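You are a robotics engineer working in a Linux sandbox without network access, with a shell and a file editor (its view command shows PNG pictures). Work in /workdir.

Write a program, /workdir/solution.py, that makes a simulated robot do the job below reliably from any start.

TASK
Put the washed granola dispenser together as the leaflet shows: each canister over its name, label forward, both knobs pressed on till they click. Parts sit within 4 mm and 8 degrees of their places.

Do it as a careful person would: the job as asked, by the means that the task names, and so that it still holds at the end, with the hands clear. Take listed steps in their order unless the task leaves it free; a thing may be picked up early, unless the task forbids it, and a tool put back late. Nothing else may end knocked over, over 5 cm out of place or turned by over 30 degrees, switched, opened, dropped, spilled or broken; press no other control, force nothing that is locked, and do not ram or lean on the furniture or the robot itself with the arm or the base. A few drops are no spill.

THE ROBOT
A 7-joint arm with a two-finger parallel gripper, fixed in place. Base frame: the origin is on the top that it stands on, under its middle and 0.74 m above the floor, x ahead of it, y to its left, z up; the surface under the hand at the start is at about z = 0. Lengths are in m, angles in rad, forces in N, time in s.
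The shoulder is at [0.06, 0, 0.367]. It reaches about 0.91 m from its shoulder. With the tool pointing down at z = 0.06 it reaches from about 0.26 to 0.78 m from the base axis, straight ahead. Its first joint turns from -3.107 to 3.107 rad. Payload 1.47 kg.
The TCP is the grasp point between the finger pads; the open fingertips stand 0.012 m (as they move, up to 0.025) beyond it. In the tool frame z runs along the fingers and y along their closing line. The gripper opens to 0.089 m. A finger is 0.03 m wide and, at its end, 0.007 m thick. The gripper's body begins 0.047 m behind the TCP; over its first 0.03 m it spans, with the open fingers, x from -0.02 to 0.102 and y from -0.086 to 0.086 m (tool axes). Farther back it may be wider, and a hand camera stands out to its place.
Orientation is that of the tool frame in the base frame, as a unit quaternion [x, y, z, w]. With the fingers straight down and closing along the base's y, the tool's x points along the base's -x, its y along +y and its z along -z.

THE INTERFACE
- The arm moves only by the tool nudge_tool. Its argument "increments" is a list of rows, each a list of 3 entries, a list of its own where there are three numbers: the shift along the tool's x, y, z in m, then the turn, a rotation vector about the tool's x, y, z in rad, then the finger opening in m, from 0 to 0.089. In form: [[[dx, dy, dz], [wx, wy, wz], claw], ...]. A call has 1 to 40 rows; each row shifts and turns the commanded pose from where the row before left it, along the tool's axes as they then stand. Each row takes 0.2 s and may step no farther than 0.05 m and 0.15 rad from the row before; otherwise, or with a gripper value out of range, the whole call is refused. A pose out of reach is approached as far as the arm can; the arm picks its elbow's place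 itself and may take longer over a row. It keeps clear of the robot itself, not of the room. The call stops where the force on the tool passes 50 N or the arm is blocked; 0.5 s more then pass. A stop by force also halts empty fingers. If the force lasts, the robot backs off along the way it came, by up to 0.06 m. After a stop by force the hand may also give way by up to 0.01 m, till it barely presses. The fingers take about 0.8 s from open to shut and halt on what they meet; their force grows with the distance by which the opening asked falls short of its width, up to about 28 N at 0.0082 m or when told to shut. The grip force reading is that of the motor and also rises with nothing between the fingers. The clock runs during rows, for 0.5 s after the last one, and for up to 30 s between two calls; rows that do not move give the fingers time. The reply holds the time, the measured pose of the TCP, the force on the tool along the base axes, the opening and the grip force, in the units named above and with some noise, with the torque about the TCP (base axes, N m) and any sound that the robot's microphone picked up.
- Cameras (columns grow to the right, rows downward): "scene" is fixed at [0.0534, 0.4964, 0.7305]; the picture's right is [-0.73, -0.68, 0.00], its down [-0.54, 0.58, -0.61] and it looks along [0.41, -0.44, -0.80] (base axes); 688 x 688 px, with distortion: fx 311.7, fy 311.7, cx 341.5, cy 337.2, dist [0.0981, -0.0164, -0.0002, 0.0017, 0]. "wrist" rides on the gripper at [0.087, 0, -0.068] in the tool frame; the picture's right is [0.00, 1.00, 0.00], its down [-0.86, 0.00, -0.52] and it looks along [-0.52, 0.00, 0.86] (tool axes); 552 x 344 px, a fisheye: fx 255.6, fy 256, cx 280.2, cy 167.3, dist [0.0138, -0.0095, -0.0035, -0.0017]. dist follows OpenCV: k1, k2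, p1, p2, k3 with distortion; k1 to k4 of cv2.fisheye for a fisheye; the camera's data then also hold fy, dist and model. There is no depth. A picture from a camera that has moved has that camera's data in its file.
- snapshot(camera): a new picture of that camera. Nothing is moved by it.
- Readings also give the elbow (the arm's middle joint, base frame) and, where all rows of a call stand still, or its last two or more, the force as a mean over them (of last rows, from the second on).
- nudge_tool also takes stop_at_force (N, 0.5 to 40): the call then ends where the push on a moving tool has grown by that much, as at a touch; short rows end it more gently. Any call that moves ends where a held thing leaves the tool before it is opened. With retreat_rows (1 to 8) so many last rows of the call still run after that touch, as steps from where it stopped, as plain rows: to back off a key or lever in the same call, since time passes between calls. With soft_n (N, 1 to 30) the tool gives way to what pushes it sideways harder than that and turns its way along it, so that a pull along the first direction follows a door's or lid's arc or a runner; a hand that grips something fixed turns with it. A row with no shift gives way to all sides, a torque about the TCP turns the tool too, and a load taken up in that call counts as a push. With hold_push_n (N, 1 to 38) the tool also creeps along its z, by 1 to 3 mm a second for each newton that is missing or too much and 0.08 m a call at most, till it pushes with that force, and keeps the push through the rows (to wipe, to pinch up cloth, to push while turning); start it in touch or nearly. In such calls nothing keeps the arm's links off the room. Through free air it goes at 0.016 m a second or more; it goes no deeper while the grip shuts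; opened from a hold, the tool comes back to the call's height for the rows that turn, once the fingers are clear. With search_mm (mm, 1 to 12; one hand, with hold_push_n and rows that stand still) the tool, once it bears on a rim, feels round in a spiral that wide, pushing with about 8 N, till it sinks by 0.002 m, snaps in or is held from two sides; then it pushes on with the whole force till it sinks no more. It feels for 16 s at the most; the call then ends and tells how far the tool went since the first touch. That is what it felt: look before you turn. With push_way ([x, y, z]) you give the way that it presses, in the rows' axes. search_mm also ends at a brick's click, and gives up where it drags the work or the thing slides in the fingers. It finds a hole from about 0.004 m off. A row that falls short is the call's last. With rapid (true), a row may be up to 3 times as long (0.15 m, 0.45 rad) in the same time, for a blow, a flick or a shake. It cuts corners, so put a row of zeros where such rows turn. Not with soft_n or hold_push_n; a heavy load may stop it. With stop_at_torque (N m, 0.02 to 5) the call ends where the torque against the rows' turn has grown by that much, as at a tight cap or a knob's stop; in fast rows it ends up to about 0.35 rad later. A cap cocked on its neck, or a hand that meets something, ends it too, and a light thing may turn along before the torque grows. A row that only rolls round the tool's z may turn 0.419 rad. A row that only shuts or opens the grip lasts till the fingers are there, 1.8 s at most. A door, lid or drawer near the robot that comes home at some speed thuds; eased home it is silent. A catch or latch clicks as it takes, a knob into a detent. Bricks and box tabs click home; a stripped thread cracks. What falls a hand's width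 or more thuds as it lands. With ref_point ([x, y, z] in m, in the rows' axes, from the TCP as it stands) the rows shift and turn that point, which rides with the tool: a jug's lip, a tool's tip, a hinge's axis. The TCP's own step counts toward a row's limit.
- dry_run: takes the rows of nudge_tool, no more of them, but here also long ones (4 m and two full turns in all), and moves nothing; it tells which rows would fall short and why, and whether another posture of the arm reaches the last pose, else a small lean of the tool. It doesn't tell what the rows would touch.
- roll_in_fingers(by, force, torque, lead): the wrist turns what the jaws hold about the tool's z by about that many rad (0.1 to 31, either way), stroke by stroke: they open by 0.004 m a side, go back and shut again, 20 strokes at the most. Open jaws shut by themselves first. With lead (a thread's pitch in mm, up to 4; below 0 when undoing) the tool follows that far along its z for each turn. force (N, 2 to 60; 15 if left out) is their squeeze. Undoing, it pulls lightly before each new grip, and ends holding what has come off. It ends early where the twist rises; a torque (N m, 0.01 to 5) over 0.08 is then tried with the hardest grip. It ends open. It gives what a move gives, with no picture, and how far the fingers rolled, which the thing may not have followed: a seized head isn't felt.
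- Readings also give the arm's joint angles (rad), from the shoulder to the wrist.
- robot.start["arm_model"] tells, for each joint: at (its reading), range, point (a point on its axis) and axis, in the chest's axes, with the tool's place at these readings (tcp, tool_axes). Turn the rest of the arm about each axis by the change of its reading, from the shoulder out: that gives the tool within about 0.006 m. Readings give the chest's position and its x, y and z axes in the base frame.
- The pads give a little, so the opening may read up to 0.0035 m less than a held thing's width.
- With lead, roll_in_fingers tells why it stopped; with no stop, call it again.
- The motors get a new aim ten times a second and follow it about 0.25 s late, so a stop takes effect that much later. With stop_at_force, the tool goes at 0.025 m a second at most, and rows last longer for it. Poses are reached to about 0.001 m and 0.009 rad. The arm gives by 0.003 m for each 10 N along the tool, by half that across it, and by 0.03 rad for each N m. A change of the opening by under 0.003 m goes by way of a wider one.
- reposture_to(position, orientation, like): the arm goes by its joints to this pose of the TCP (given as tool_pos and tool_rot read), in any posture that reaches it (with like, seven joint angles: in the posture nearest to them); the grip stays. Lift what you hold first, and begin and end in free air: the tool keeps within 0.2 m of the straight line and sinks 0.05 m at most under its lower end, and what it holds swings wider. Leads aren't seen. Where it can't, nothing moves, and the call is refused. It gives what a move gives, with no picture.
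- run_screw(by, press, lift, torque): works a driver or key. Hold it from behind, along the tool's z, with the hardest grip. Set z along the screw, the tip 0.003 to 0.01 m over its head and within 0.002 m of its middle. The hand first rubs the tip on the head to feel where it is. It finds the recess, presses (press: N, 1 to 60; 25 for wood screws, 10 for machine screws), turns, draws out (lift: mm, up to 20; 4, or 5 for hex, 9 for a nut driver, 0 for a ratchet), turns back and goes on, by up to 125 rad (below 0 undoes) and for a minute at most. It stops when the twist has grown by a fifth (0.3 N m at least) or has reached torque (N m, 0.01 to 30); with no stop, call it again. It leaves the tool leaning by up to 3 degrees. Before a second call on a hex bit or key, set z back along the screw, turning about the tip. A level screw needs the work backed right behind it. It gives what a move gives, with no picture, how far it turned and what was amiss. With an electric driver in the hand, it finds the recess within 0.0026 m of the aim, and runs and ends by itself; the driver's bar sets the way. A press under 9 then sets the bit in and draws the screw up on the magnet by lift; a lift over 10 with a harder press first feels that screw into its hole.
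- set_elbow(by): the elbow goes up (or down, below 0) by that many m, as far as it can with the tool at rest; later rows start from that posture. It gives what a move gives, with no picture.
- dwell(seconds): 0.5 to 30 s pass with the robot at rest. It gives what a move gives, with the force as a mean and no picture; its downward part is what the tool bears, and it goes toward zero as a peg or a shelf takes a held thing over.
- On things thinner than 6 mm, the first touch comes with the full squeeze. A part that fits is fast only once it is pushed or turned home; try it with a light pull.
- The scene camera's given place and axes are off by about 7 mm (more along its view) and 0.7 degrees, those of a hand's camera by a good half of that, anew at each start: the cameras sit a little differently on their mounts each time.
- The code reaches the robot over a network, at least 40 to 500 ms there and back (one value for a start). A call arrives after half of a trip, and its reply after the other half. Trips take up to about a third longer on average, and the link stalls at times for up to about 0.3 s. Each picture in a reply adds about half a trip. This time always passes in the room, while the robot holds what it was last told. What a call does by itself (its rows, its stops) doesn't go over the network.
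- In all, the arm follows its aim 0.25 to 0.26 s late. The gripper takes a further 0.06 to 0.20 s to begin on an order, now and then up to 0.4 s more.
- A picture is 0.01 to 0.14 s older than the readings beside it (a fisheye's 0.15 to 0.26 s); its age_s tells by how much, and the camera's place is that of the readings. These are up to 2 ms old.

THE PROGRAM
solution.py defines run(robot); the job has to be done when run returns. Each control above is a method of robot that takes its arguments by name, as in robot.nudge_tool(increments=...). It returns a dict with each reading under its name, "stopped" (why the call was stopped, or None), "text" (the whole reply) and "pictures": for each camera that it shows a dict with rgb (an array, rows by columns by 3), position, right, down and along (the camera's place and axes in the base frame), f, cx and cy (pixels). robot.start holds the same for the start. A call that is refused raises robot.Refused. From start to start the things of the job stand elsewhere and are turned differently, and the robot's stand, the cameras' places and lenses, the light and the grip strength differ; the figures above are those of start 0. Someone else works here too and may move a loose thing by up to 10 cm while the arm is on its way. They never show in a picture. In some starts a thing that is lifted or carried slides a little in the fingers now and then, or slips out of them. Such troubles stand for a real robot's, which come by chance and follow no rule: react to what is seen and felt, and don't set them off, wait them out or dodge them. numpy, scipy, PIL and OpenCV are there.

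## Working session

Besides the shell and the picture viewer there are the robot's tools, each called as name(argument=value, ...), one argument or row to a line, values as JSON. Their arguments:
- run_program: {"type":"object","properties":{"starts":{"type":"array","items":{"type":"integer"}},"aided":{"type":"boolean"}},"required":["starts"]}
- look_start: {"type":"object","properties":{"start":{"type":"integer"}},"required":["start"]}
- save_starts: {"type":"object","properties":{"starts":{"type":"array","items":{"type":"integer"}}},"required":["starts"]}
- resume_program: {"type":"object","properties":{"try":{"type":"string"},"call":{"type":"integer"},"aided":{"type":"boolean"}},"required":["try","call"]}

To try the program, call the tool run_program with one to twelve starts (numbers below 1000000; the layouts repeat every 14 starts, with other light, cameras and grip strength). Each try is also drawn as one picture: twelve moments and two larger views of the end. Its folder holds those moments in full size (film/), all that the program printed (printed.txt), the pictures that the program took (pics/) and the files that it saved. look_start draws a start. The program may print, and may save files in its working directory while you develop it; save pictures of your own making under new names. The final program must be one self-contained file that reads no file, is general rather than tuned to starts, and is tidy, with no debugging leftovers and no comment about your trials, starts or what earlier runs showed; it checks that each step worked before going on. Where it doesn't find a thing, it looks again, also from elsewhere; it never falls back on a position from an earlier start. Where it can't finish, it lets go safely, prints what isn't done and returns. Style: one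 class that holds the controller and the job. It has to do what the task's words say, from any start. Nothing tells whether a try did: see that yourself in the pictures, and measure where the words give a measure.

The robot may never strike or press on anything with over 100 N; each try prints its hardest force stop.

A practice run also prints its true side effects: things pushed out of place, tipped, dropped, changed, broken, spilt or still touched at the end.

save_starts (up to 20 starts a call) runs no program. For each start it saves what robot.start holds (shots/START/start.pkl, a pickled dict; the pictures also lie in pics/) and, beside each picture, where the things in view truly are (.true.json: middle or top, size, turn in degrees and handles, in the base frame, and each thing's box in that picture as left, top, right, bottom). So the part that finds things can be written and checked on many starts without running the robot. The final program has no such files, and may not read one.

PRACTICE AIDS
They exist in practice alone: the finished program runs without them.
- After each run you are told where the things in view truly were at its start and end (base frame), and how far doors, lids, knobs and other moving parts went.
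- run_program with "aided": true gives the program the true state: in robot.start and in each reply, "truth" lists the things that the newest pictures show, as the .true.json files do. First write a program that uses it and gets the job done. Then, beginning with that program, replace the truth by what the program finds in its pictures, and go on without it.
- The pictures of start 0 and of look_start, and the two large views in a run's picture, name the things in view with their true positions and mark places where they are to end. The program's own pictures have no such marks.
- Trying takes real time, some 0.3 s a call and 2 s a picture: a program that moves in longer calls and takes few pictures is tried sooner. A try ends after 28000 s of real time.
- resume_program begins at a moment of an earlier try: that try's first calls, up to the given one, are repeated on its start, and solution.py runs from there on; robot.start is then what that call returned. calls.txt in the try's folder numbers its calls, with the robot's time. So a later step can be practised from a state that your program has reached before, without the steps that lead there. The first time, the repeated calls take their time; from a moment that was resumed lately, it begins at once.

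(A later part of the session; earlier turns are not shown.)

```bash
cd /workdir && sed -n 1,520p src/c_job.py
```

```text
# ---------------------------------------------------------------- the controller and the job

class Assembler:
    """Finds the stand and the parts, and fits the parts in the leaflet's order.

    A step that goes wrong raises RuntimeError; the job then takes stock and tries again."""

    def __init__(self, robot):
        self.robot = robot
        self.reading = robot.start
        self.arm = arm_from(robot.start)
        self.opening = FULL_OPENING
        self.mount = inverse(self.tool) @ camera_pose(robot.start["pictures"]["wrist"])
        self.mount_error = np.eye(4)
        self.random = np.random.default_rng(0)
        self.unexplored_height = HULLS["leaflet"][..., 2].max()
        self.table = self.stand = self.held = None
        self.things = []
        self.fitted = {}
        self.red_side = None
        self.clicked = False
        self.lost_at = []
        self.mirages = []
        self.vain_searches = 0
        self.tried_grasps = []
        self.unchecked = []

    # ---- moving

    @property
    def tool(self):
        return pose(self.reading["tool_pos"], Rotation.from_quat(self.reading["tool_rot"]).as_rotvec())

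    @property
    def joints(self):
        return np.array(self.reading["joint angles"])

    def heed(self, reading):
        """Keeps a reply, and checks that a held part is still there. False if the call was stopped."""
        self.reading = reading
        self.clicked |= bool(re.search(r"heard:.*(snap|click)", reading["text"]))
        if self.held and "left the tool" in str(reading["stopped"]):
            self.reading = self.robot.nudge_tool(increments=[[[0, 0, 0], [0, 0, 0], 0]] * 3)
        if self.held and self.reading["opening"] < 0.4 * self.held.site.width:
            lost, self.held = self.held, None
            self.forget(lost, self.tool)
            raise RuntimeError(f"the {lost.kind} slipped out of the fingers")
        return not reading["stopped"]

    def send(self, rows, **options):
        return all(self.heed(self.robot.nudge_tool(increments=rows[first:first + 40], **options))
                   for first in range(0, len(rows), 40))

    def move(self, target, step=0.02, touch=None, share=1.0):
        """Goes straight to a pose, or a share of the way; with `touch` (N) it ends at a contact. False if stopped."""
        start = self.tool
        shift, turn = share * (target - start)[:3, 3], share * turn_of(inverse(start) @ target)
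        count = int(max(np.linalg.norm(shift) / step, np.linalg.norm(turn) / min(0.12, 8 * step))) + 1
        rows = []
        for k in range(count):
            axes = (start @ pose(turn=turn * k / count))[:3, :3]
            rows.append([(shift @ axes / count).tolist(), (turn / count).tolist(), self.opening])
        return self.send(rows, **({"stop_at_force": touch} if touch else {}))

    def feel_way(self, target, step=0.004):
        """Goes to a pose where things are close; False if something is in the way."""
        return self.move(target, step, touch=4) or self.move(target, 0.001, touch=4)

    def settle(self, target):
        """Takes out the error left after a move, in shares, since part of it is only the arm's wobble."""
        for share in (0.6, 0.35):
            self.move(target, 0.004, share=share)

    def grip(self, opening):
        self.opening = float(np.clip(opening, 0, FULL_OPENING))
        self.send([[[0, 0, 0], [0, 0, 0], self.opening]] * 3)

    def travel(self, route, target):
        """Goes through postures to a pose: by the joints in the open, and feeling its way where things are close."""
        if route is None:
            raise RuntimeError("there is no clear way")
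        legs = list(zip(route, route[1:]))
        while legs:
            path = np.linspace(*legs.pop(0), 9)
            tools, room = self.room_along(path)
            places, tight = tools[:, :3, 3], room.min() < 0.012
            if (np.linalg.norm(places[4] - (places[0] + places[8]) / 2) > (0.002 if tight else 0.035)
                    or tight and np.linalg.norm(places[8] - places[0]) > 0.05):
                legs = [(path[0], path[4]), (path[4], path[8])] + legs
                continue
            tool = tools[-1] if legs else target
            try:
                arrived = self.feel_way(tool) if tight else self.heed(self.robot.reposture_to(
                    position=tool[:3, 3].tolist(), like=path[-1].tolist(),
                    orientation=Rotation.from_matrix(tool[:3, :3]).as_quat().tolist()))
            except self.robot.Refused:
                arrived = all(self.move(step) for step in (*tools[2:-1:2], tool))
            if not arrived or gap_between(self.tool, tool)[0] > 0.015:
                raise RuntimeError("the arm was stopped on its way")

    # ---- planning

    def nearness(self, points, reach, spared=(), absent=()):
        """For rows of points, how far each point is from the nearest thing, if that is within `reach`.

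        With any things `spared`, these and the table may be touched; those `absent` are not there."""
        x, y, z = np.ascontiguousarray(points.transpose(2, 0, 1))
        column = np.hypot(x - self.arm.points[0, 0], y - self.arm.points[0, 1]) - BASE_COLUMN_RADIUS
        distance = np.minimum(np.maximum(column, np.abs(z - 0.27) - 0.17), z - self.unexplored_height + 0.02 * bool(spared))
        if self.table:
            distance = np.minimum(distance, TABLE_HALF_Y - (points - self.table.pose[:3, 3]) @ self.table.pose[:3, 1])
        low, high = (np.array([end(along, axis=1) for along in (x, y, z)]).T for end in (np.min, np.max))
        for thing in without(self.obstacles(), *spared, *absent):
            corners = transform(thing.pose, HULL_CORNERS[thing.kind])
            near = ((low < corners.max(axis=0) + reach) & (high > corners.min(axis=0) - reach)).all(axis=1)
            if near.any():
                distance[near] = np.minimum(distance[near], distance_to_boxes(points[near], thing.pose, HULLS[thing.kind]))
        return distance

    def clearance(self, joints, tools, opening, load=None, load_margin=0.003, spare_fingers=(), spare_load=(), absent=()):
        """For each posture, the room beyond the least allowed around the arm, the hand and a load.

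        `load` is (kind, pose or poses in the tool's frame). The fingers and the load may touch what they spare."""
        centres, radii = arm_spheres(self.arm, joints)
        palm, fingers = (transform_each(tools, points) for points in hand_points(round(opening, 3)))
        bodies = [(centres, radii + 0.008, ()), (palm, 0.006, ()), (fingers, 0.001, spare_fingers)]
        if load:
            bodies.append((transform_each(tools @ load[1], HULL_POINTS[load[0]]), load_margin, spare_load))
        rooms = [(self.nearness(points, np.max(margin) + OPEN_ROOM, spared, absent) - margin).min(axis=1)
                 for points, margin, spared in bodies]
        return np.minimum(np.min(rooms, axis=0), OPEN_ROOM)

    def room_along(self, joints):
        """The tool's poses at some postures, and the room around the robot and what it holds."""
        tools, load = forward(self.arm, joints)[0], self.held and (self.held.kind, self.held.in_hand)
        return tools, self.clearance(joints, tools, max(self.opening, self.reading["opening"]), load)

    def climb_out(self, posture):
        """Postures that lead step by step from a tight place up into the open."""
        steps = [posture]
        for size in np.geomspace(0.03, 0.12, 12):
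            tries = steps[-1] + size * self.random.normal(size=(80, 7)) * (0.5, 0.5, 0, 0.7, 1, 1, 1)
            tools, room = self.room_along(tries)
            merit = room + 0.4 * tools[:, 2, 3] - 0.003 * posture_cost(self.arm, tries)
            steps.append(tries[(merit - (joint_room(self.arm, tries).min(axis=1) < 0.07)).argmax()])
        return steps[1:]

    def fall_risk(self, tools):
        """The cost for each metre of carrying a part at some poses: it should stay low and well over the table."""
        if not self.held:
            return np.zeros(len(tools))
        places = (tools @ self.held.in_hand)[:, :3, 3]
        return np.maximum(places[:, 2] - 0.05, 0.01) * np.interp(self.table_margin(places), [-0.03, 0.03, 0.25], [240, 36, 12])

    def waypoints(self, pair):
        """Postures in the open through which a way between a pair of postures may lead."""
        ends, shares = forward(self.arm, pair)[0], np.clip(self.random.uniform(-0.3, 1.3, (400, 1)), 0, 1)
        blends = pair[0] + shares * (pair[1] - pair[0])
        steps = [Z * 0.04, Z * 0.1, Z * 0.2, Z * 0.3]
        lifted = [shifted(end, step) for end in ends for step in (*steps, -0.06 * end[:3, 2], -0.12 * end[:3, 2])]
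        level = forward(self.arm, blends[:80 if self.held else 0])[0]
        level[:, :2, 3] += self.random.normal(size=(len(level), 2)) * 0.08
        level[:, 2, 3] = self.random.uniform(ends[:, 2, 3].min(), ends[:, 2, 3].max() + 0.05, len(level))
        near, reached = solve_joints(self.arm, np.array([*lifted, *level]),
                                     np.vstack([np.repeat(pair, len(lifted) // 2, axis=0), blends[:len(level)]]))
        high = [(turn, shoulder, 0, elbow, 0, elbow - shoulder, roll) for turn in np.linspace(*pair[:, 0], 3)
                for roll in pair[:, 6] for shoulder, elbow in ((-0.5, 1.9), (-0.1, 1.5))]
        scatter = self.random.normal(size=(400, 7)) * (0.3, 0.35, 0, 0.3, 0.3, 0.4, 0.2) - (0, 0.35, 0, 0.1, 0, 0, 0)
        nodes = np.vstack([near[reached], high, blends + scatter])
        tools, room = self.room_along(nodes)
        usable = ((room > 0.015) & (joint_room(self.arm, nodes).min(axis=1) > 0.1) & (nodes[:, 3] > 0.4)
                  & (nodes[:, 3] < max(*pair[:, 3], 2.3)) & (tools[:, 2, 2] < ends[:, 2, 2].max() + 0.3))
        return nodes[usable][:120 + len(level) // 2]

    def route_to(self, goal):
        """Postures that lead to the posture `goal`: a short way with room to spare, or None."""
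        def penalty(first, second):
            path = np.linspace(first, second, int(np.abs(second - first).max() / 0.04) + 3)
            for postures in (path[3::6], path)[len(path) < 12:]:
                tools, room = self.room_along(postures)
                from_ends = np.linalg.norm(tools[:, None, :3, 3] - ends[:, :3, 3], axis=2)
                wanted = np.minimum((end_room - 0.004 + 0.2 * from_ends).min(axis=1), OPEN_ROOM)
                if (room < np.minimum(wanted - 0.1 * from_ends.min(axis=1), 0.008)).any():
                    return np.inf
            length = np.linalg.norm(np.diff(tools[:, :3, 3], axis=0), axis=1).sum()
            return 150 * max((wanted - room).max(), 0) + length * self.fall_risk(tools).mean()

        pair = np.array([self.joints, goal])
        ends, end_room = self.room_along(pair)
        if penalty(*pair) < 0.4:
            return list(pair)
        nodes = np.vstack([pair, *[self.climb_out(end) for end in pair[end_room < 0.02]], self.waypoints(pair)])
        tools = forward(self.arm, nodes)[0]
        efforts = 0.4 + np.linalg.norm((nodes[:, None] - nodes) * (1, 1.5, 1, 1, 0.5, 0.5, 0.2), axis=2)
        places, risks = tools[:, :3, 3], self.fall_risk(tools)
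        lengths = efforts + np.linalg.norm(places[:, None] - places, axis=2) * (risks[:, None] + risks) / 2
        checked, failures = np.zeros(lengths.shape, bool), np.zeros(len(nodes))
        for _ in range(1500):
            before, order = dijkstra(lengths, indices=1, return_predecessors=True)[1], [0]
            if before[0] < 0:
                break
            while order[-1] != 1:
                order.append(before[order[-1]])
            open_legs = [(a, b) for a, b in zip(order, order[1:]) if not checked[a, b]]
            if not open_legs:
                return list(nodes[order])
            a, b = max(open_legs, key=lambda leg: failures[list(leg)].sum())
            lengths[a, b] = lengths[b, a] = efforts[a, b] + penalty(nodes[a], nodes[b])
            checked[a, b] = checked[b, a] = True
            failures[[a, b]] += np.isinf(lengths[a, b])
        return None

    def rate_paths(self, paths, opening, load=None, **spared):
        """Costs of short tool paths (candidates x points x 4 x 4) and the postures at their ends.

        Each begins at the work and leads away from it; the load counts from its second point on."""
        joints, good = solve_joints(self.arm, paths[:, 0])
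        cost, room = np.zeros(len(paths)), np.full(len(paths), np.inf)
        for k in range(paths.shape[1]):
            if k and good.any():
                onward, reached = solve_joints(self.arm, paths[good, k], joints[good], rounds=10)
                reached &= np.abs(onward - joints[good]).max(axis=1) < 0.7
                joints[good] = onward
                good[good] = reached
            if not good.any():
                break
            carried = (load[0], np.broadcast_to(load[1], (len(paths), 4, 4))[good]) if load and k else None
            cost = np.maximum(cost, posture_cost(self.arm, joints))
            room[good] = np.minimum(room[good], self.clearance(joints[good], paths[good, k], opening, carried, **spared))
            good &= room > 0
        return np.where(good, cost + 1.5 * np.clip(1 - room / 0.012, 0, 1) ** 2, np.inf), joints

    def plan_look(self, point, distance, slants, avoid):
        """The easiest pose and posture in which the hand camera faces a point, away from other viewpoints."""
        cameras, cost = [], []
        for slant in slants:
            for bearing, roll in product(spins(8 if slant else 1), spins(8)):
                turn = bearing @ pose(turn=X * (np.pi + slant)) @ roll
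                cameras.append(shifted(turn, point - distance * turn[:3, 2]))
                cost.append(3 * abs(slant - slants[0]))
        cameras = np.array(cameras)
        tools = cameras @ inverse(self.mount)
        rated, joints = self.rate_paths(tools[:, None], self.opening)
        cost = (cost + rated + 0.25 * np.abs(joints - self.joints).sum(axis=1) + 2 * (1 + tools[:, 2, 2])
                + 3 * (self.clearance(joints, tools, self.opening) < OPEN_ROOM) + 3 * np.maximum(np.abs(joints[:, 0]) - 1.4, 0))
        for view in avoid:
            apart = np.linalg.norm(cameras[:, :3, 3] - view.camera[:3, 3], axis=1)
            cost += 8 * np.maximum(1 - apart / (0.6 * distance), 0)
        for thing in self.obstacles() if avoid else ():
            cost += 6 * hidden(cameras[:, :3, 3], point, thing.pose, box_solids(HULLS[thing.kind]))
        best = cost.argmin()
        return SimpleNamespace(cost=cost[best], tool=tools[best], joints=joints[best])

    def rate_table_work(self, thing, tools, in_hand, site):
        """For tool poses that take a part or set it down: the cost and the best ways out, empty and loaded."""
        closing, back = tools[:, :3, 1], -tools[:, :3, 2]
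        up = unit(Z - closing * closing[:, 2:])
        level = unit(back - up * (back * up).sum(axis=1, keepdims=True))
        outward = unit((tools[:, :3, 3] - self.arm.points[0]) * (1, 1, 0))
< truncated lines 262-270 >
...[Z, back, level, outward])):
            best = [SimpleNamespace(cost=np.inf, joints=self.joints) for _ in tools]
            for length, (way, extra) in product((0.06, 0.04), zip(ways, (0, 0.05, 0.6, 0.6))):
                extra += length < 0.06
                live = np.flatnonzero([np.isfinite(plan.cost) and found.cost > plan.cost + extra + 0.4
                                       for plan, found in zip(plans, best)])
                if len(live):
                    load = (thing.kind, in_hand[live]) if name == "loaded" else None
                    paths = way_out(tools, rise, way, length)[live]
                    costs, postures = self.rate_paths(paths, site.width if load else opening, load, **spared)
                    for k, cost, path, joints in zip(live, costs + extra, paths, postures):
                        if cost < best[k].cost:
                            best[k] = SimpleNamespace(cost=cost, path=path, joints=joints)
            for plan, found in zip(plans, best):
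                plan.cost = max(plan.cost, found.cost)
                setattr(plan, name, found)
        return plans

    def plan_grasp(self, thing, floors_at, grasp_cost, onward_cost):
        """The cheapest way to take a part, counting what is to be done with it; None if there is none."""
        best, height = SimpleNamespace(cost=np.inf), self.level_at(thing)
        for site in GRIP_SITES[thing.kind]:
            options = [(cost + grasp_cost(site.unroll @ grasp), place @ grasp, inverse(grasp))
                       for place in thing.pose @ np.array(spins(SYMMETRY[thing.kind]))
                       for grasp, cost in grasps_at(site, [*floors_at(site), level_under(place, height)])]
            options, onward = sorted(options, key=lambda option: option[0]), {}
            while options and options[0][0] < best.cost:
                (costs, tools, in_hands), options = map(np.array, zip(*options[:60])), options[60:]
                plans = self.rate_table_work(thing, tools, in_hands, site)
                for plan, cost, tool, in_hand in zip(plans, costs, tools, in_hands):
                    plan.cost += cost + sum(np.abs((tool - tried) * (1, 1, 1, 20)).max() < 0.3 for tried in self.tried_grasps)
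                    plan.site, plan.in_hand = site, in_hand
                for plan in sorted(plans, key=lambda plan: plan.cost):
                    if plan.cost < best.cost:
                        key = plan.in_hand.tobytes()
                        if key not in onward:
                            onward[key] = onward_cost(plan.in_hand, site)
                        plan.cost += onward[key]
                        best = min(best, plan, key=lambda plan: plan.cost)
        return best if np.isfinite(best.cost) else None

    def plan_fit(self, kind, side, in_hand, site, absent=()):
        """The best way to bring a held part to its seat: its cost, the symmetry used, the hover pose."""
        seat, turns = self.seat(kind, side), np.array(spins(SYMMETRY[kind])) @ site.unroll
        tools = seat @ turns @ inverse(in_hand)
        first = self.release_height(kind, tools[0], site.width) + 0.002
        paths = np.stack([shifted(tools, seat[:3, 2] * (first + d)) for d in (0, 0.03, HOVER[kind])], axis=1)
        stack = [self.stand] + [part for (_, at), part in self.fitted.items() if at == side]
        inside = [self.fitted["housing", side]] if kind == "wheel" else []
        cost, joints = self.rate_paths(paths, site.width + RELEASE, (kind, in_hand),
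                                       spare_fingers=inside, spare_load=stack, absent=absent)
        if kind == "knob":
            cost += 2 * np.abs(tools[:, 2, 1]) + (1 + tools[:, 2, 2])
        best = cost.argmin()
        return SimpleNamespace(cost=cost[best], spin=turns[best], hover=paths[best, -1], joints=joints[best])

    def plan_take_and_fit(self, thing, side):
        return self.plan_grasp(thing, lambda site: site.floors, lambda grasp: fitting_cost(thing.kind, grasp),
                               lambda in_hand, site: self.plan_fit(thing.kind, side, in_hand, site, [thing]).cost)

    def free_spots(self, thing):
        """A few places on the table, with their costs, where a part has room and is easy to take again."""
        cells = table_grid(self.table.pose, TABLE_HALF_X, TABLE_HALF_Y, 0.02)
        size = np.linalg.norm(HULL_POINTS[thing.kind][:, :2], axis=1).max()
        room = np.minimum(self.table_margin(cells), distance_to_boxes(cells + Z * 0.07, np.eye(4), PEDESTAL)) - 0.03
        for other in without(self.things, thing):
            tall = any(transform(part.pose, HULL_CORNERS[part.kind])[:, 2].max() > 0.07 for part in (thing, other))
            room = np.minimum(room, distance_to_boxes(cells + Z * 0.03, other.pose, HULLS[other.kind]) - 0.03 * tall)
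        if thing.kind == "canister" and any(kind == "knob" for kind, _ in self.open_places()):
            room = np.minimum(room, distance_to_boxes(cells, self.stand.pose, KNOB_ROOM))
        radius = np.linalg.norm(cells, axis=1)
        cost = (3 * np.clip(1 - (room - size) / 0.06, 0, 2) ** 2 + 15 * np.maximum(np.abs(radius - 0.48) - 0.1, 0)
                + 2 * np.linalg.norm(cells - thing.pose[:3, 3], axis=1))
        cost[(room < 0.6 * size) | (np.linalg.norm((cells - thing.pose[:3, 3])[:, :2], axis=1) < 0.04 * thing.moves)] = np.inf
        spots = []
        while len(spots) < 5 and np.isfinite(cost.min()):
            spot = cells[cost.argmin()]
            free = not any(self.blocks(new_thing(thing.kind, pose(spot, Z * yaw)), *wanted)
                           for wanted in thing.hinders for yaw in (0, np.pi / 4))
            spots += [(spot, cost.min())] * free
            cost[np.linalg.norm(cells - spot, axis=1) < (0.07 if free else 0.03)] = np.inf
        return spots

    def plan_put(self, thing, rest, in_hand, site, spots):
        """The best way to set a held part down so that it lies like `rest`."""
        if not spots:
            return SimpleNamespace(cost=np.inf)
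        places = np.array([shifted(spin @ rest, spot) for spot, _ in spots for spin in spins(12)])
        plans = self.rate_table_work(thing, places @ inverse(in_hand), in_hand, site)
        for plan, place, extra in zip(plans, places, np.repeat([extra for _, extra in spots], 12)):
            plan.cost += extra + 0.1 * np.abs(plan.loaded.joints - self.joints).sum()
            plan.cost += 1 - place[:3, 1] @ self.stand.pose[:3, 1] if thing.kind == "wheel" else 0
            plan.cost += place[:2, 2] @ unit(place[:2, 3]) + np.linalg.norm(place[:2, 2])
            plan.place = place
        return min(plans, key=lambda plan: plan.cost)

    def plan_move(self, thing):
        """A way to take a part so that it can be set down in the open, as upright as can be."""
        spots = self.free_spots(thing)
        for rest in sorted(RESTS[thing.kind], key=lambda rest: -rest[2, 2]):
            if rest[2, 2] > min(thing.pose[2, 2] + (0.3 if thing.moves else -0.5), 0.99):
                plan = self.plan_grasp(thing, lambda site: [level_under(rest)], lambda grasp: 1 + (rest @ grasp)[2, 2],
                                       lambda in_hand, site: self.plan_put(thing, rest, in_hand, site, spots).cost)
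                if plan:
                    return plan
        return None

    # ---- what is known

    @contextmanager
    def supposing(self, things):
        """For planning: as if only these things were there."""
        known, self.things = self.things, things
        try:
            yield
        finally:
            self.things = known

    def obstacles(self):
        return [new_thing("pedestal", np.eye(4))] + without(self.things, self.held)

    def loose(self):
        return [thing for thing in without(self.things, *self.fitted.values()) if thing.kind in STEPS]

    def missing(self):
        return [kind for kind in STEPS if sum(thing.kind == kind for thing in self.things) < 2]

    def add(self, thing, views):
        if thing.kind == "canister":
            thing.redness = redness(views, transform(thing.pose, MODELS["canister"].colour[1] * MM), self.things)
        self.things.append(thing)

    def forget(self, thing, last_place):
        self.things = without(self.things, thing)
        self.lost_at.append(last_place[:3, 3] * (1, 1, 0))

    def unfit(self, thing):
        self.fitted = {place: part for place, part in self.fitted.items() if part is not thing}

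    def table_margin(self, points):
        """How far inside the table's edge points lie."""
        return ((TABLE_HALF_X, TABLE_HALF_Y) - np.abs(transform(inverse(self.table.pose), points)[:, :2])).min(axis=1)

    def on_stand(self, thing):
        return transform(thing.pose, HULL_POINTS[thing.kind])[:, 2].min() > 0.07

    def level_at(self, thing):
        """The height of what the fingers would meet beside a part."""
        lowest = transform(thing.pose, MODELS[thing.kind].corners)[:, 2].min()
        return CUP_RIM if self.on_stand(thing) else max(lowest, 0.0)

    def seat(self, kind, side):
        """Where a part is to end; its z points back along the way in."""
        support = self.fitted.get((SUPPORTS.get(kind), side))
        if support:
            return support.pose @ inverse(SEATS[support.kind]) @ SEATS[kind]
        return self.stand.pose @ pose((side * CUP_X, CUP_Y, 0)) @ SEATS[kind]

    @staticmethod
    def release_height(kind, tool, width):
        """How far over its seat a part is let go: the fingers on a spout or a wheel end at the cup's rim."""
        if kind not in ("spout", "wheel"):
            return 0.0
        return max(CUP_RIM + 0.001 - transform(tool, box_points(finger_boxes(width), 0.05))[:, 2].min(), 0.0)

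    # ---- looking

    def look(self):
        self.heed(self.robot.dwell(seconds=0.5))
        picture = self.robot.snapshot(camera="wrist")["pictures"]["wrist"]
        return make_view(picture, self.tool, self.reading["opening"], self.mount_error)

    def look_at(self, point, distance, slants=(0, 0.3, 0.6), avoid=()):
        """A list with a new picture of a point, or an empty one if the camera can't get there."""
        plan = self.plan_look(point, distance, slants, avoid)
        route = self.route_to(plan.joints) if np.isfinite(plan.cost) else None
        if route is None:
            return []
        self.travel(route, plan.tool)
        return [self.look()]

    def find_stand(self):
        """Looks all round from high up till the stand is seen, and gives the pictures."""
        cells = table_grid(np.eye(4), 0.85, 0.85, 0.008)
        cells = cells[np.abs(np.linalg.norm(cells, axis=1) - 0.55) < 0.3]
        place, views, guesses = self.tool[:3, 3], [], []
        self.move(shifted(self.tool, Z * max(0.36 - place[2], 0)))
        for swing in (0, -0.5, 0.5):
            bearing = np.arctan2(place[1], place[0]) + swing
            above = np.array([0.4 * np.cos(bearing), 0.4 * np.sin(bearing), 0.41])
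            self.move(shifted(self.tool, above - self.tool[:3, 3]))
            for angle in np.array([3, 1, -1, -3]) * np.copysign(np.pi / 4, self.joints[6]):
                self.move(self.tool @ pose(turn=Z * (angle - self.joints[6])))
                views.append(self.look())
                guesses += find(views[-1:], "stand", cells, 0.008, [], tries=2)
            stand = max(guesses, key=lambda guess: guess.score * min(guess.seen, 1000), default=None)
            if stand and likeness(stand) > 0.7:
                self.mount_error = calibrate(views, stand, [])
                self.stand = fit_on_table(views, "stand", stand.pose, 0.003, [])
                self.things = [self.stand]
                return views
        raise RuntimeError("the stand is nowhere to be seen")

    def find_furniture(self, views):
        """Finds the table, whose far edge meets the wall, and the leaflet on it."""
        yaws = (yaw_of(self.stand.pose) - 0.3, yaw_of(self.stand.pose) + 0.3)
        guess = find(views, "table", table_grid(self.stand.pose, 0.04, 0.2, 0.004), 0.006, self.things, yaws=yaws)[0]
        guesses = [new_thing("table", guess.pose @ pose(X * shift)) for shift in np.arange(-0.2, 0.21, 0.025)]
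        for guess in guesses:
            refine(views, [guess], [on_table(guess.pose, 0.005, 0.005)], self.things, reaches=(4, 3, 2))
        self.table = max(guesses, key=likeness)
        cells = table_grid(self.table.pose, TABLE_HALF_X, TABLE_HALF_Y, 0.008)
        leaflets = find(views, "leaflet", cells, 0.008, [self.stand], yaws=yaws, tries=3)
        self.things = [self.stand] + [leaflet for leaflet in leaflets[:1] if likeness(leaflet) > 0.6]

    def sweep_table(self, again, seen):
        """Pictures that cover the table; with `again` from closer by and aslant, away from those `seen`."""
        places = ([(x, y) for x in (-0.45, -0.15, 0.15, 0.45) for y in (-0.2, 0.15)] if again
                  else [(0, -0.19), (-0.3, -0.17), (-0.3, 0.07), (0, 0.09), (0.3, 0.07), (0.3, -0.17)])
        views = []
        jitter = self.random.uniform(-0.04, 0.04, (len(places), 2)) * (again or bool(self.lost_at))
        for point in self.lost_at + [transform(self.table.pose, (x, y, 0)) for x, y in places + jitter]:
            radius = np.linalg.norm(point)
            point = point * np.clip(radius, 0.2 if again else 0.33, 0.8 if again else 0.75) / radius
            views += self.look_at(point, 0.36, (0.6, 0.3, 0.9), seen + views) if again else self.look_at(point, 0.45)
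        return views

    def free_cells(self, kind, cells, others):
        """Those of some points on the table or the stand's foot over which a part has room."""
        radius = np.ptp(HULL_CORNERS[kind], axis=0).min() / 2
        room = np.minimum(self.table_margin(cells) + radius - 0.008, distance_to_boxes(cells + Z * 0.03, np.eye(4), PEDESTAL))
        for other in others:
            gap = distance_to_boxes(cells + Z * radius, other.pose, HULLS[other.kind])
            room = np.minimum(room, gap + 0.025 * (other.kind == "leaflet"))
        return cells[(room > radius - 0.008) & (np.linalg.norm(cells, axis=1) < 0.95)]

    def gather(self, views, fallen):
        """Adds the missing parts that the pictures show; with `fallen` they may lie in any way."""
        def credit(thing):
            doubts = sum(np.linalg.norm(thing.pose[:3, 3] - place) < 0.015 for place in self.mirages)
            return likeness(thing) * 0.8 ** doubts

        cells = table_grid(self.table.pose, TABLE_HALF_X, TABLE_HALF_Y, 0.006)
        if fallen:
            cells = np.vstack([cells, table_grid(self.stand.pose, 0.135, 0.063, 0.006) + Z * 0.0125])
        found = []
        for kind in self.missing():
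            free = self.free_cells(kind, cells, self.things)
            rests = RESTS[kind] + TIPPED.get(kind, []) if fallen else RESTS[kind][:1]
            guesses = find(views, kind, free, 0.006, self.things, rests, tries=6 if fallen else 4)
            if fallen and max(map(credit, guesses), default=0) < 0.85:
```

```bash
cd /workdir && sed -n 255,275p src/c_job.py; echo ......; sed -n 520,947p src/c_job.py
```

```text
    def rate_table_work(self, thing, tools, in_hand, site):
        """For tool poses that take a part or set it down: the cost and the best ways out, empty and loaded."""
        closing, back = tools[:, :3, 1], -tools[:, :3, 2]
        up = unit(Z - closing * closing[:, 2:])
        level = unit(back - up * (back * up).sum(axis=1, keepdims=True))
        outward = unit((tools[:, :3, 3] - self.arm.points[0]) * (1, 1, 0))
        spared = dict(spare_fingers=[thing], spare_load=[thing], absent=[thing] if thing is self.held else [])
        if thing is not self.held:
            spared["spare_load"] += [self.stand, *self.fitted.values()] if self.on_stand(thing) else []
            room = self.nearness(transform_each(thing.pose[None], HULL_POINTS[thing.kind]), OPEN_ROOM, spared["spare_load"])
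            spared["load_margin"] = min(room.min() - 0.004, 0.003)
        opening, in_hand = min(site.width + SLACK, FULL_OPENING), np.broadcast_to(in_hand, tools.shape)
        plans = [SimpleNamespace(cost=cost) for cost in self.rate_paths(tools[:, None], opening, **spared)[0]]
        for name, rise, ways in (("empty", up, [up, back] if site.on_rim else [up, back, level]),
                                 ("loaded", Z, [Z, back, level, outward])):
            best = [SimpleNamespace(cost=np.inf, joints=self.joints) for _ in tools]
            for length, (way, extra) in product((0.06, 0.04), zip(ways, (0, 0.05, 0.6, 0.6))):
                extra += length < 0.06
                live = np.flatnonzero([np.isfinite(plan.cost) and found.cost > plan.cost + extra + 0.4
                                       for plan, found in zip(plans, best)])
......
            if fallen and max(map(credit, guesses), default=0) < 0.85:
                guesses = guesses[:2] + [guess for place in self.lost_at for rest in rests for guess in find(
                    views, kind, free[np.linalg.norm(free - place, axis=1) < 0.13], 0.006, self.things, [rest], tries=3)[:1]]
                guesses = [fit_leaning(views, guess, self.things) for guess in guesses]
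            found += guesses
        for thing in sorted(found, key=credit, reverse=True):
            if (credit(thing) > 0.6 and thing.kind in self.missing()
                    and all(room_between(thing, other) > -0.008 for other in self.things if other.kind != "leaflet")):
                self.add(thing, views)
                if fallen:
                    self.check_find(thing, views)

    def check_find(self, thing, views):
        """Looks at a part that was found from two new places, and strikes it off if it is not there."""
        middle, others, close = transform(thing.pose, middle_of(thing.kind)), without(self.things, thing), []
        for _ in range(2):
            close += self.look_at(middle, 0.28, (0.3, 0, 0.6, 0.9), views + close)
        play = freedom(np.eye(3), [0.002] * 3, [0.03] * 3, middle)
        self.things = others
        if close and likeness(best_look_alike(close, thing.kind, thing.pose, play, others)) > 0.62:
            thing.pose = best_look_alike(views + close, thing.kind, thing.pose, play, others).pose
            self.add(thing, views + close)
        else:
            self.mirages.append(thing.pose[:3, 3])

    def survey(self):
        """Finds the table, the stand with its names, and the parts."""
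        views = self.find_stand()
        self.find_furniture(views)
        swept = self.sweep_table(False, [])
        views += swept
        self.mount_error = calibrate(views, self.stand, [])
        self.find_furniture(views)
        self.unexplored_height = HULLS["canister"][..., 2].max()
        middle, close = transform(self.stand.pose, (0, 0, 0.11)), []
        for distance, slant in ((0.3, 0.75), (0.24, 0.5), (0.24, 0.5), (0.24, 0.5), (0.24, 0.5)):
            close += self.look_at(middle, distance, (slant, 0.3), close)
        self.mount_error = calibrate(views + close, self.stand, [])
        if likeness(self.stand) < 0.6:
            raise RuntimeError("the stand does not look as it should")
        self.red_side = max((-1, 1), key=lambda side: redness(
            views + close, transform(self.stand.pose, (upright(22, -36, 106, 123) + X * side * CUP_X / MM) * MM), self.things))
        self.gather(swept + close[:2], fallen=False)
        if self.missing():
            self.gather(swept + self.sweep_table(True, swept), fallen=False)
        self.unexplored_height = 0.0

    def search(self):
        """Looks over the table for parts that are missing, and checks that the others lie as they did."""
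        views = []
        for again in (False, True):
            views += self.sweep_table(again, views)
            self.follow_stand(views)
            for thing in self.loose():
                others = without(self.things, thing)
                refine(views, [thing], [on_table(thing.pose, 0.002, 0.03)], others)
                if thing.seen > 40 and likeness(thing) < 0.55:
                    self.things = others
            self.gather(views, fallen=True)
            if not self.missing():
                break
        self.lost_at = []

    def follow_stand(self, views):
        """Checks where the stand is; if it has been moved, all that is on it moves along."""
        others = without(self.things, self.stand, *self.fitted.values())
        stand = new_thing("stand", self.stand.pose)
        refine(views, [stand], [on_table(stand.pose, 0.001, 0.01)], [*others, *self.fitted.values()])
        if stand.seen > 300 and likeness(stand) < 0.6:
            yaws = (yaw_of(stand.pose) - 0.4, yaw_of(stand.pose) + 0.4)
            guesses = find(views, "stand", table_grid(stand.pose, 0.12, 0.12, 0.004), 0.004, others, yaws=yaws, tries=2)
            stand = max([stand] + [guess for guess in guesses if likeness(guess) > 0.7], key=likeness)
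        change = stand.pose @ inverse(self.stand.pose)
        if gap_between(stand.pose, self.stand.pose)[0] > 0.0015 and likeness(stand) > 0.6:
            for thing in (self.stand, *self.fitted.values()):
                thing.pose = change @ thing.pose

    def follow_part(self, thing):
        """Looks where a loose part lies now, and gives the change of its pose; None if it is not in sight."""
        view, others = self.look(), without(self.things, thing)
        steps = on_table(thing.pose, 0.001, 0.001 / size_of(thing.kind), lift=0.0007)
        here = fit_near([view], thing.kind, [thing.pose], steps, (3, 3, 1, 0, 0, 2),
                        on_table(thing.pose, 0.002, 0.05, lift=0.001), others)
        rest = shifted(thing.pose, -transform(thing.pose, middle_of(thing.kind)) * (1, 1, 0))
        cells = self.free_cells(thing.kind, table_grid(thing.pose, 0.12, 0.12, 0.004), others)
        best = find([view], thing.kind, cells, 0.004, others, [rest], tries=3)[:1]
        if not best or likeness(best[0]) < max(likeness(here) * colour_credit([view], here, others) + 0.12, 0.7):
            best = [here]
        if likeness(best[0]) < 0.55:
            self.mirages.append(thing.pose[:3, 3])
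            self.forget(thing, thing.pose)
            return None
        before, thing.pose = thing.pose, nearest_twin(thing.kind, best[0].pose, thing.pose)
        thing.pose[2, 3] = before[2, 3]
        return thing.pose @ inverse(before)

    def fit_in_hand(self, views, place, slid):
        """The best fit of the held part close to a pose or, if it has `slid` between the pads, farther from it."""
        kind, others, tool = self.held.kind, without(self.things, self.held), views[0].tool
        pivot, rolls = transform(place, middle_of(kind)), int(kind == "wheel")
        along, turn = place[:3, 1] if rolls else tool[:3, 0], 0.0015 / max(size_of(kind), 0.04)
        axes = np.column_stack([along, tool[:3, 1], np.cross(along, tool[:3, 1])])
        if slid:
            steps, counts = ((0.0015, 0, 0.0015), (0.07, turn, 0)), (11, 0, 11, rolls, int(0.25 / turn), 0)
            play = (0.002, 0.0005, 0.002), (0.008 + 0.05 * rolls, 0.03, 0.01)
        else:
            steps, counts = ([0.0007] * 3, (0.07, 0, 0.015)), (2, 1, 2, rolls, 0, 1)
            play = [0.0003] * 3, (0.004 + 0.05 * rolls, 0.005, 0.004)
        fit = fit_near(views, kind, rolls_of(kind, place), freedom(axes, *steps, pivot), counts,
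                       freedom(axes, *play, pivot), others, tries=4 if slid else 1)
        fit.pose = fit.pose @ pose(turn=rolls * Y * turn_of(inverse(fit.pose) @ place)[1])
        return fit

    def fits_in_hand(self, views):
        """Two fits of the held part: about where it was last measured, and where it may have slid or swung to."""
        tool = views[0].tool
        pads, place = tool @ pose(Z * 0.012), tool @ self.held.in_hand
        lever, down = transform(inverse(pads) @ place, middle_of(self.held.kind)) * (1, 0, 1), -tool[2, :3] * (1, 0, 1)
        sag = np.arctan2(np.cross(lever, down)[1], lever @ down) * (np.linalg.norm(lever) > 0.025)
        swung = [pads @ pose(turn=Y * angle) @ inverse(pads) @ place for angle in np.linspace(0, sag, round(abs(sag) / 0.4) + 1)]
        steady = self.fit_in_hand(views, place, slid=False)
        steady.pose = shifted(steady.pose, (place - steady.pose)[:3, 3] / 2)
        return steady, max((self.fit_in_hand(views, start, slid=True) for start in swung), key=likeness)

    def measure_grip(self, view, way):
        """Measures how the held part sits in the fingers; False if that can't be told.

        In doubt the hand moves along `way` for a second picture, with another background."""
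        steady, slid = self.fits_in_hand([view])
        if likeness(steady) < max(likeness(slid) - 0.1, 0.78):
            self.feel_way(shifted(self.tool, 0.03 * way))
            second = self.look()
            second.tool, second.camera = view.tool, view.camera
            steady, slid = self.fits_in_hand([view, second])
            self.feel_way(view.tool)
        best = slid if likeness(slid) > max(likeness(steady) + SLIDE_PROOF[steady.kind], 0.7) else steady
        if likeness(best) > 0.6:
            self.held.in_hand = inverse(view.tool) @ best.pose
        return likeness(best) > 0.6

    def has_slid(self):
        steady, slid = self.fits_in_hand([self.look()])
        return likeness(slid) > max(likeness(steady) + SLIDE_PROOF[steady.kind] + 0.05, 0.7)

    def fit_on_stand(self, thing, side, views):
        """The best fit of a part at its seat or, if that is clearly better, askew near it."""
        kind, others, rolls = thing.kind, without(self.things, thing), int(thing.kind == "wheel")
        seat = self.seat(kind, side)
        pivot, turn = transform(seat, middle_of(kind)), 0.0025 / size_of(kind)
        best = fit_near(views, kind, rolls_of(kind, thing.pose), freedom(seat, [0.001] * 3, (0, 0.07, 0.02), pivot),
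                        (2, 2, 0, 0, rolls, 1), freedom(seat, (0.001, 0.001, 0.0005), (0.005, 0.005 + 0.05 * rolls, 0.02), pivot),
                        others)
        best.score *= tint(views, best, others) if rolls else 1
        for pitch in (0, -0.8, -1.6, 0.8, 1.6)[:5 if rolls and likeness(best) < 0.85 else 1]:
            start = shifted(seat @ pose(turn=X * pitch), seat[:3, 2] * 0.012)
            pivot = transform(start, middle_of(kind))
            steps = freedom(seat, [0.0025] * 3, [0] * 3, pivot) + freedom(start, [0] * 3, [turn] * 3, pivot)
            astray = fit_near(views, kind, [start], steps, (3, 3, 7, 4, 4, 2), freedom(seat, [0.002] * 3, [0.05] * 3, pivot),
                              others, tries=3)
            if kind in ("wheel", "canister"):
                astray.score *= tint(views, astray, others)
            if likeness(astray) > max(likeness(best) + 0.1, 0.72):
                best = astray
        return best

    # ---- handling

    def take(self, thing, plan):
        """Grips a part and lifts it. It is looked at from above and again between the fingers."""
        path, lift, width = plan.empty.path, plan.loaded.path, plan.site.width
        self.tried_grasps.append(path[0])
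        self.grip(width + SLACK)
        self.travel(self.route_to(plan.empty.joints), path[-1])
        try:
            for stops, leeway in (((3, 1, 0), 0.006), ((0,), 0.003)):
                change = self.follow_part(thing)
                distance, angle = gap_between(path[0], change @ path[0]) if change is not None else (1, 1)
                if distance > leeway or angle > 0.14:
                    raise RuntimeError(f"the {thing.kind} is not where it was")
                path, lift = change @ path, change @ lift
                if not all(self.feel_way(path[stop]) for stop in stops):
                    short = (self.tool - path[0])[:3, 3] + 0.002 * unit((path[1] - path[0])[:3, 3])
                    if np.linalg.norm(short) > 0.012:
                        raise RuntimeError(f"the fingers met something on their way to the {thing.kind}")
                    path, lift = shifted(path, short), shifted(lift, short)
                    self.move(path[0], 0.004)
            self.settle(path[0])
            self.grip(0)
            if abs(self.reading["opening"] - width) > min(0.004, 0.6 * width):
                self.grip(width + SLACK)
                raise RuntimeError(f"the fingers did not close on the {thing.kind}")
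        except RuntimeError:
            self.leave_by(path)
            raise
        self.unfit(thing)
        self.held, thing.site = thing, plan.site
        thing.in_hand = plan.in_hand
        if not self.leave_by(lift):
            raise RuntimeError(f"the {thing.kind} could not be lifted")

    def leave_by(self, path):
        """Goes along the rest of a path. False if stopped."""
        nearest = np.linalg.norm(path[:, :3, 3] - self.tool[:3, 3], axis=1).argmin()
        return all(self.move(path[stop], 0.004 if stop == 1 else 0.012) for stop in (1, 3, 4) if stop >= nearest)

    def put_down(self):
        """Sets the held part down in the open, as upright as the hand can."""
        thing = self.held
        self.measure_grip(self.look(), Z)
        spots, fingers = self.free_spots(thing), box_points(finger_boxes(thing.site.width), 0.05)
        for rest in sorted(RESTS[thing.kind], key=lambda rest: -rest[2, 2]):
            lowest = transform(rest @ inverse(thing.in_hand), fingers)[:, 2].min()
            plan = self.plan_put(thing, shifted(rest, Z * max(0.001 - lowest, 0)), thing.in_hand, thing.site, spots)
            if lowest > -0.012 and np.isfinite(plan.cost):
                break
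        else:
            raise RuntimeError(f"there is no place to set the {thing.kind} down")
        self.travel(self.route_to(plan.loaded.joints), plan.loaded.path[-1])
        for stop, step in ((3, 0.004), (1, 0.004), (0, 0.0015)):
            self.feel_way(plan.loaded.path[stop], step)
        self.held, thing.pose = None, shifted(plan.place, Z * min(lowest - 0.001, 0))
        thing.moves, thing.hinders = thing.moves + 1, []
        self.grip(thing.site.width + SLACK)
        self.leave_by(plan.empty.path)
        self.follow_part(thing)

    def press_home(self, kind, goal, way):
        """Feels a part into its seat from just before it. A knob has to click; the others may sink the last bit."""
        def left():
            return (self.tool - goal)[:3, 3] @ way

        self.clicked = False
        beyond = {"spout": 0.0, "wheel": 0.0, "knob": 0.006}.get(kind, 0.003)
        for force in (4, 6, 8, 10) if kind == "knob" else (3, 4, 5, 5):
            before = left()
            self.move(shifted(self.tool, -way * (before + beyond)), 0.0006 if kind == "knob" else 0.001, touch=force)
            if self.clicked if kind == "knob" else left() < 0.0015:
                return True
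            if force > 3 and before - left() < 0.001 and (kind != "knob" or left() > 0.012):
                break
        if kind != "knob":
            return left() < LAST_BIT[kind]
        self.move(shifted(self.tool, way * 0.003), 0.001)
        return left() < 0.008 and not self.feel_way(shifted(self.tool, way * 0.015), 0.001)

    def insert(self, side):
        """Brings the held part to its seat, lets go of it there and draws back."""
        thing, kind, width = self.held, self.held.kind, self.held.site.width
        plan = self.plan_fit(kind, side, thing.in_hand, thing.site)
        self.travel(self.route_to(plan.joints) if np.isfinite(plan.cost) else None, plan.hover)
        aside, probes = self.random.choice(np.array(spins(8)))[:3, 0], list(PROBES)
        for attempt in range(len(PROBES) + 2):
            view = self.look()
            self.follow_stand([view])
            seat = self.seat(kind, side)
            if not self.measure_grip(view, seat[:3, 2]):
                raise RuntimeError(f"the {kind} does not sit as it should in the fingers")
            fingers = transform(inverse(thing.in_hand), box_points(finger_boxes(width), 0.05))
            if kind != "spout" and any((fingers @ floor[:3]).min() + floor[3] < -0.003 for floor in thing.site.floors):
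                raise RuntimeError(f"the {kind} has slid too deep into the fingers")
            place, way = seat @ pose(aside * probes[0]) @ plan.spin, seat[:3, 2]
            goal = place @ inverse(thing.in_hand)
            goal = shifted(goal, way * self.release_height(kind, goal, width))
            hover, entry = shifted(goal, way * HOVER[kind]), shifted(goal, way * ENTRY[kind])
            if (np.array(gap_between(plan.hover, hover)) > (0.03, 0.3)).any():
                raise RuntimeError(f"the {kind} or the stand has moved too far")
            self.move(hover, 0.005)
            arrived = self.feel_way(entry)
            if arrived:
                self.settle(entry)
            if not (arrived and attempt < 2 and self.has_slid()):
                if arrived and self.press_home(kind, goal, way):
                    self.held, thing.pose = None, nearest_twin(kind, place, seat)
                    self.unchecked = [(thing, side)]
                    self.grip(width + RELEASE)
                    self.move(shifted(self.tool, way * HOVER[kind]), 0.008)
                    return
                probes.pop(0)
                if kind != "spout":
                    self.unchecked = [(self.fitted[STEPS[STEPS.index(kind) - 1], side], side)]
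            self.move(shifted(self.tool, way * ((hover - self.tool)[:3, 3] @ way)), 0.006)
            if not probes:
                break
        raise RuntimeError(f"the {kind} would not go in")

    def inspect(self, thing, side):
        """Checks a part on the stand from two sides, in doubt from four; with a wheel or a knob, its housing too."""
        kind, views = thing.kind, [self.look()]
        top = transform(thing.pose, middle_of(kind)) + Z * middle_of(kind)[2]
        support = self.fitted.get(("housing", side)) if kind in ("wheel", "knob") else None
        for count in (1, 2):
            for _ in range(count):
                views += self.look_at(top, 0.22, (0.3, 0, 0.6), views)
            self.follow_stand(views)
            if support:
                fit = self.fit_on_stand(support, side, views)
                if likeness(fit) > 0.8:
                    support.pose = fit.pose
            fit = self.fit_on_stand(thing, side, views)
            firm = not support or is_seated(support, self.seat(support.kind, side))
            if likeness(fit) > 0.8 and firm and is_seated(fit, self.seat(kind, side)):
                break
        seat, self.unchecked = self.seat(kind, side), []
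        self.unfit(thing)
        self.things = without(self.things, thing)
        if not firm:
            self.unfit(support)
        if likeness(fit) < 0.7:
            self.forget(thing, seat)
            raise RuntimeError(f"no {kind} is seen in its place")
        thing.pose = nearest_twin(kind, fit.pose, seat)
        self.add(thing, views)
        if not (firm and is_seated(thing, seat)):
            raise RuntimeError(f"the {kind if firm else support.kind} does not sit in its place")
        self.fitted[kind, side] = thing

    # ---- the job

    def open_places(self):
        """The places still to be filled, in order; the side farther from the arm comes first."""
        far = 1 if self.stand.pose[:3, 0] @ self.stand.pose[:3, 3] > 0 else -1
        return [(kind, side) for kind in STEPS for side in (far, -far) if (kind, side) not in self.fitted]

    def parts_for(self, kind, side):
        """The loose parts that suit a place: a canister's label has the colour of its name on the stand."""
        if kind == "canister":
            choose = max if side == self.red_side else min
            return [choose((thing for thing in self.things if thing.kind == kind), key=lambda thing: thing.redness)]
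        parts = [thing for thing in self.loose() if thing.kind == kind]
        return [thing for thing in parts if self.on_stand(thing)] or parts

    def bring_out(self, thing):
        """Moves a part to where it is easier to take, or else a part that is in its way. False if there is no way to."""
        plan = self.plan_move(thing)
        near = [other for other in without(self.loose(), thing) if room_between(thing, other) < 0.2 and other.moves < 3]
        near.sort(key=lambda other: room_between(thing, other))
        near += [part for (kind, side), part in self.fitted.items()
                 if kind == "canister" and thing.kind == "lid" and ("lid", side) not in self.fitted]
        if plan is None:
            with self.supposing(without(self.things, *near)):
                way = self.plan_move(thing)
            for other in near:
                other.hinders = [(thing, way)] if way and self.blocks(other, thing, way) else []
            plans = ((self.plan_move(other), other) for other in near if other.hinders)
            plan, thing = next((pair for pair in plans if pair[0]), (None, None))
        if plan:
            self.take(thing, plan)
            self.put_down()
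        return plan is not None

    def blocks(self, other, thing, plan):
        """Whether a thing that was left out of a plan to take a part is in its way."""
        def cost_among(*things):
            with self.supposing(things):
                return self.rate_table_work(thing, plan.empty.path[:1], plan.in_hand, plan.site)[0].cost

        return cost_among(thing, other) > cost_among(thing) + 0.5

    def lids_cut_off(self):
        """The lids that would be hard to reach once the canisters stand on the dispenser."""
        lids = [thing for thing in self.loose() if thing.kind == "lid" and not thing.moves]
        canisters = [new_thing("canister", self.seat("canister", side)) for side in (-1, 1)]
        with self.supposing([thing for thing in self.things if thing.kind != "canister"] + canisters):
            plans = [self.plan_grasp(lid, lambda site: [], lambda grasp: fitting_cost("lid", grasp), lambda *_: 0)
                     for lid in lids]
        return [lid for lid, plan in zip(lids, plans) if plan is None or plan.cost > 2.5]

    def advance(self):
        """Does the next thing that brings the job forward."""
        if self.held:
            return self.put_down()
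        if self.unchecked:
            return self.inspect(*self.unchecked[0])
        kind, side = self.open_places()[0]
        if self.lost_at or kind in self.missing():
            self.grip(FULL_OPENING)
            self.search()
        if kind in self.missing():
            self.vain_searches += 1
            side = int(self.random.choice([at for name, at in self.open_places() if name == kind]))
            return self.inspect(new_thing(kind, self.seat(kind, side)), side)
        if kind == "canister" and any(map(self.bring_out, self.lids_cut_off())):
            return None
        plans = [(self.plan_take_and_fit(thing, side), thing) for thing in self.parts_for(kind, side)]
        plan, thing = min(plans, key=lambda pair: pair[0].cost if pair[0] else np.inf)
        if (plan is None or plan.cost > 7 and not thing.moves) and self.bring_out(thing):
            return None
        if plan is None:
            self.mirages.append(thing.pose[:3, 3])
            self.forget(thing, thing.pose)
            raise RuntimeError(f"the {kind} is out of reach")
        self.take(thing, plan)
        return self.insert(side)

    def let_go(self):
        """Lowers a part that is still held onto whatever is under it."""
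        if self.held:
            self.move(shifted(self.tool, -Z * self.tool[2, 3]), 0.004, touch=4)
            width, self.held = self.held.site.width, None
            self.grip(width + SLACK)
            self.move(shifted(self.tool, Z * 0.08), 0.008)

    def run(self):
        setbacks = Counter()
        try:
            self.survey()
            for _ in range(80):
                if not self.open_places() or max(setbacks.values(), default=0) >= 12 or self.vain_searches >= 4:
                    break
                place = self.open_places()[0]
                try:
                    self.advance()
                except (RuntimeError, self.robot.Refused) as setback:
                    print(f"Setback: {setback}.")
                    setbacks[place] += 1
            if self.held:
                self.put_down()
            self.look_at(transform(self.stand.pose, (0, 0, 0.2)), 0.35, (0.5, 0.3, 0))
        except (RuntimeError, self.robot.Refused) as setback:
            print(f"Giving up: {setback}.")
            self.let_go()
        left = [f"{'left' if side < 0 else 'right'} {kind}" for kind in STEPS for side in (-1, 1)
                if (kind, side) not in self.fitted]
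        print(f"Not done: {', '.join(left)}." if left else "The dispenser is put together.")


def run(robot):
    Assembler(robot).run()
```

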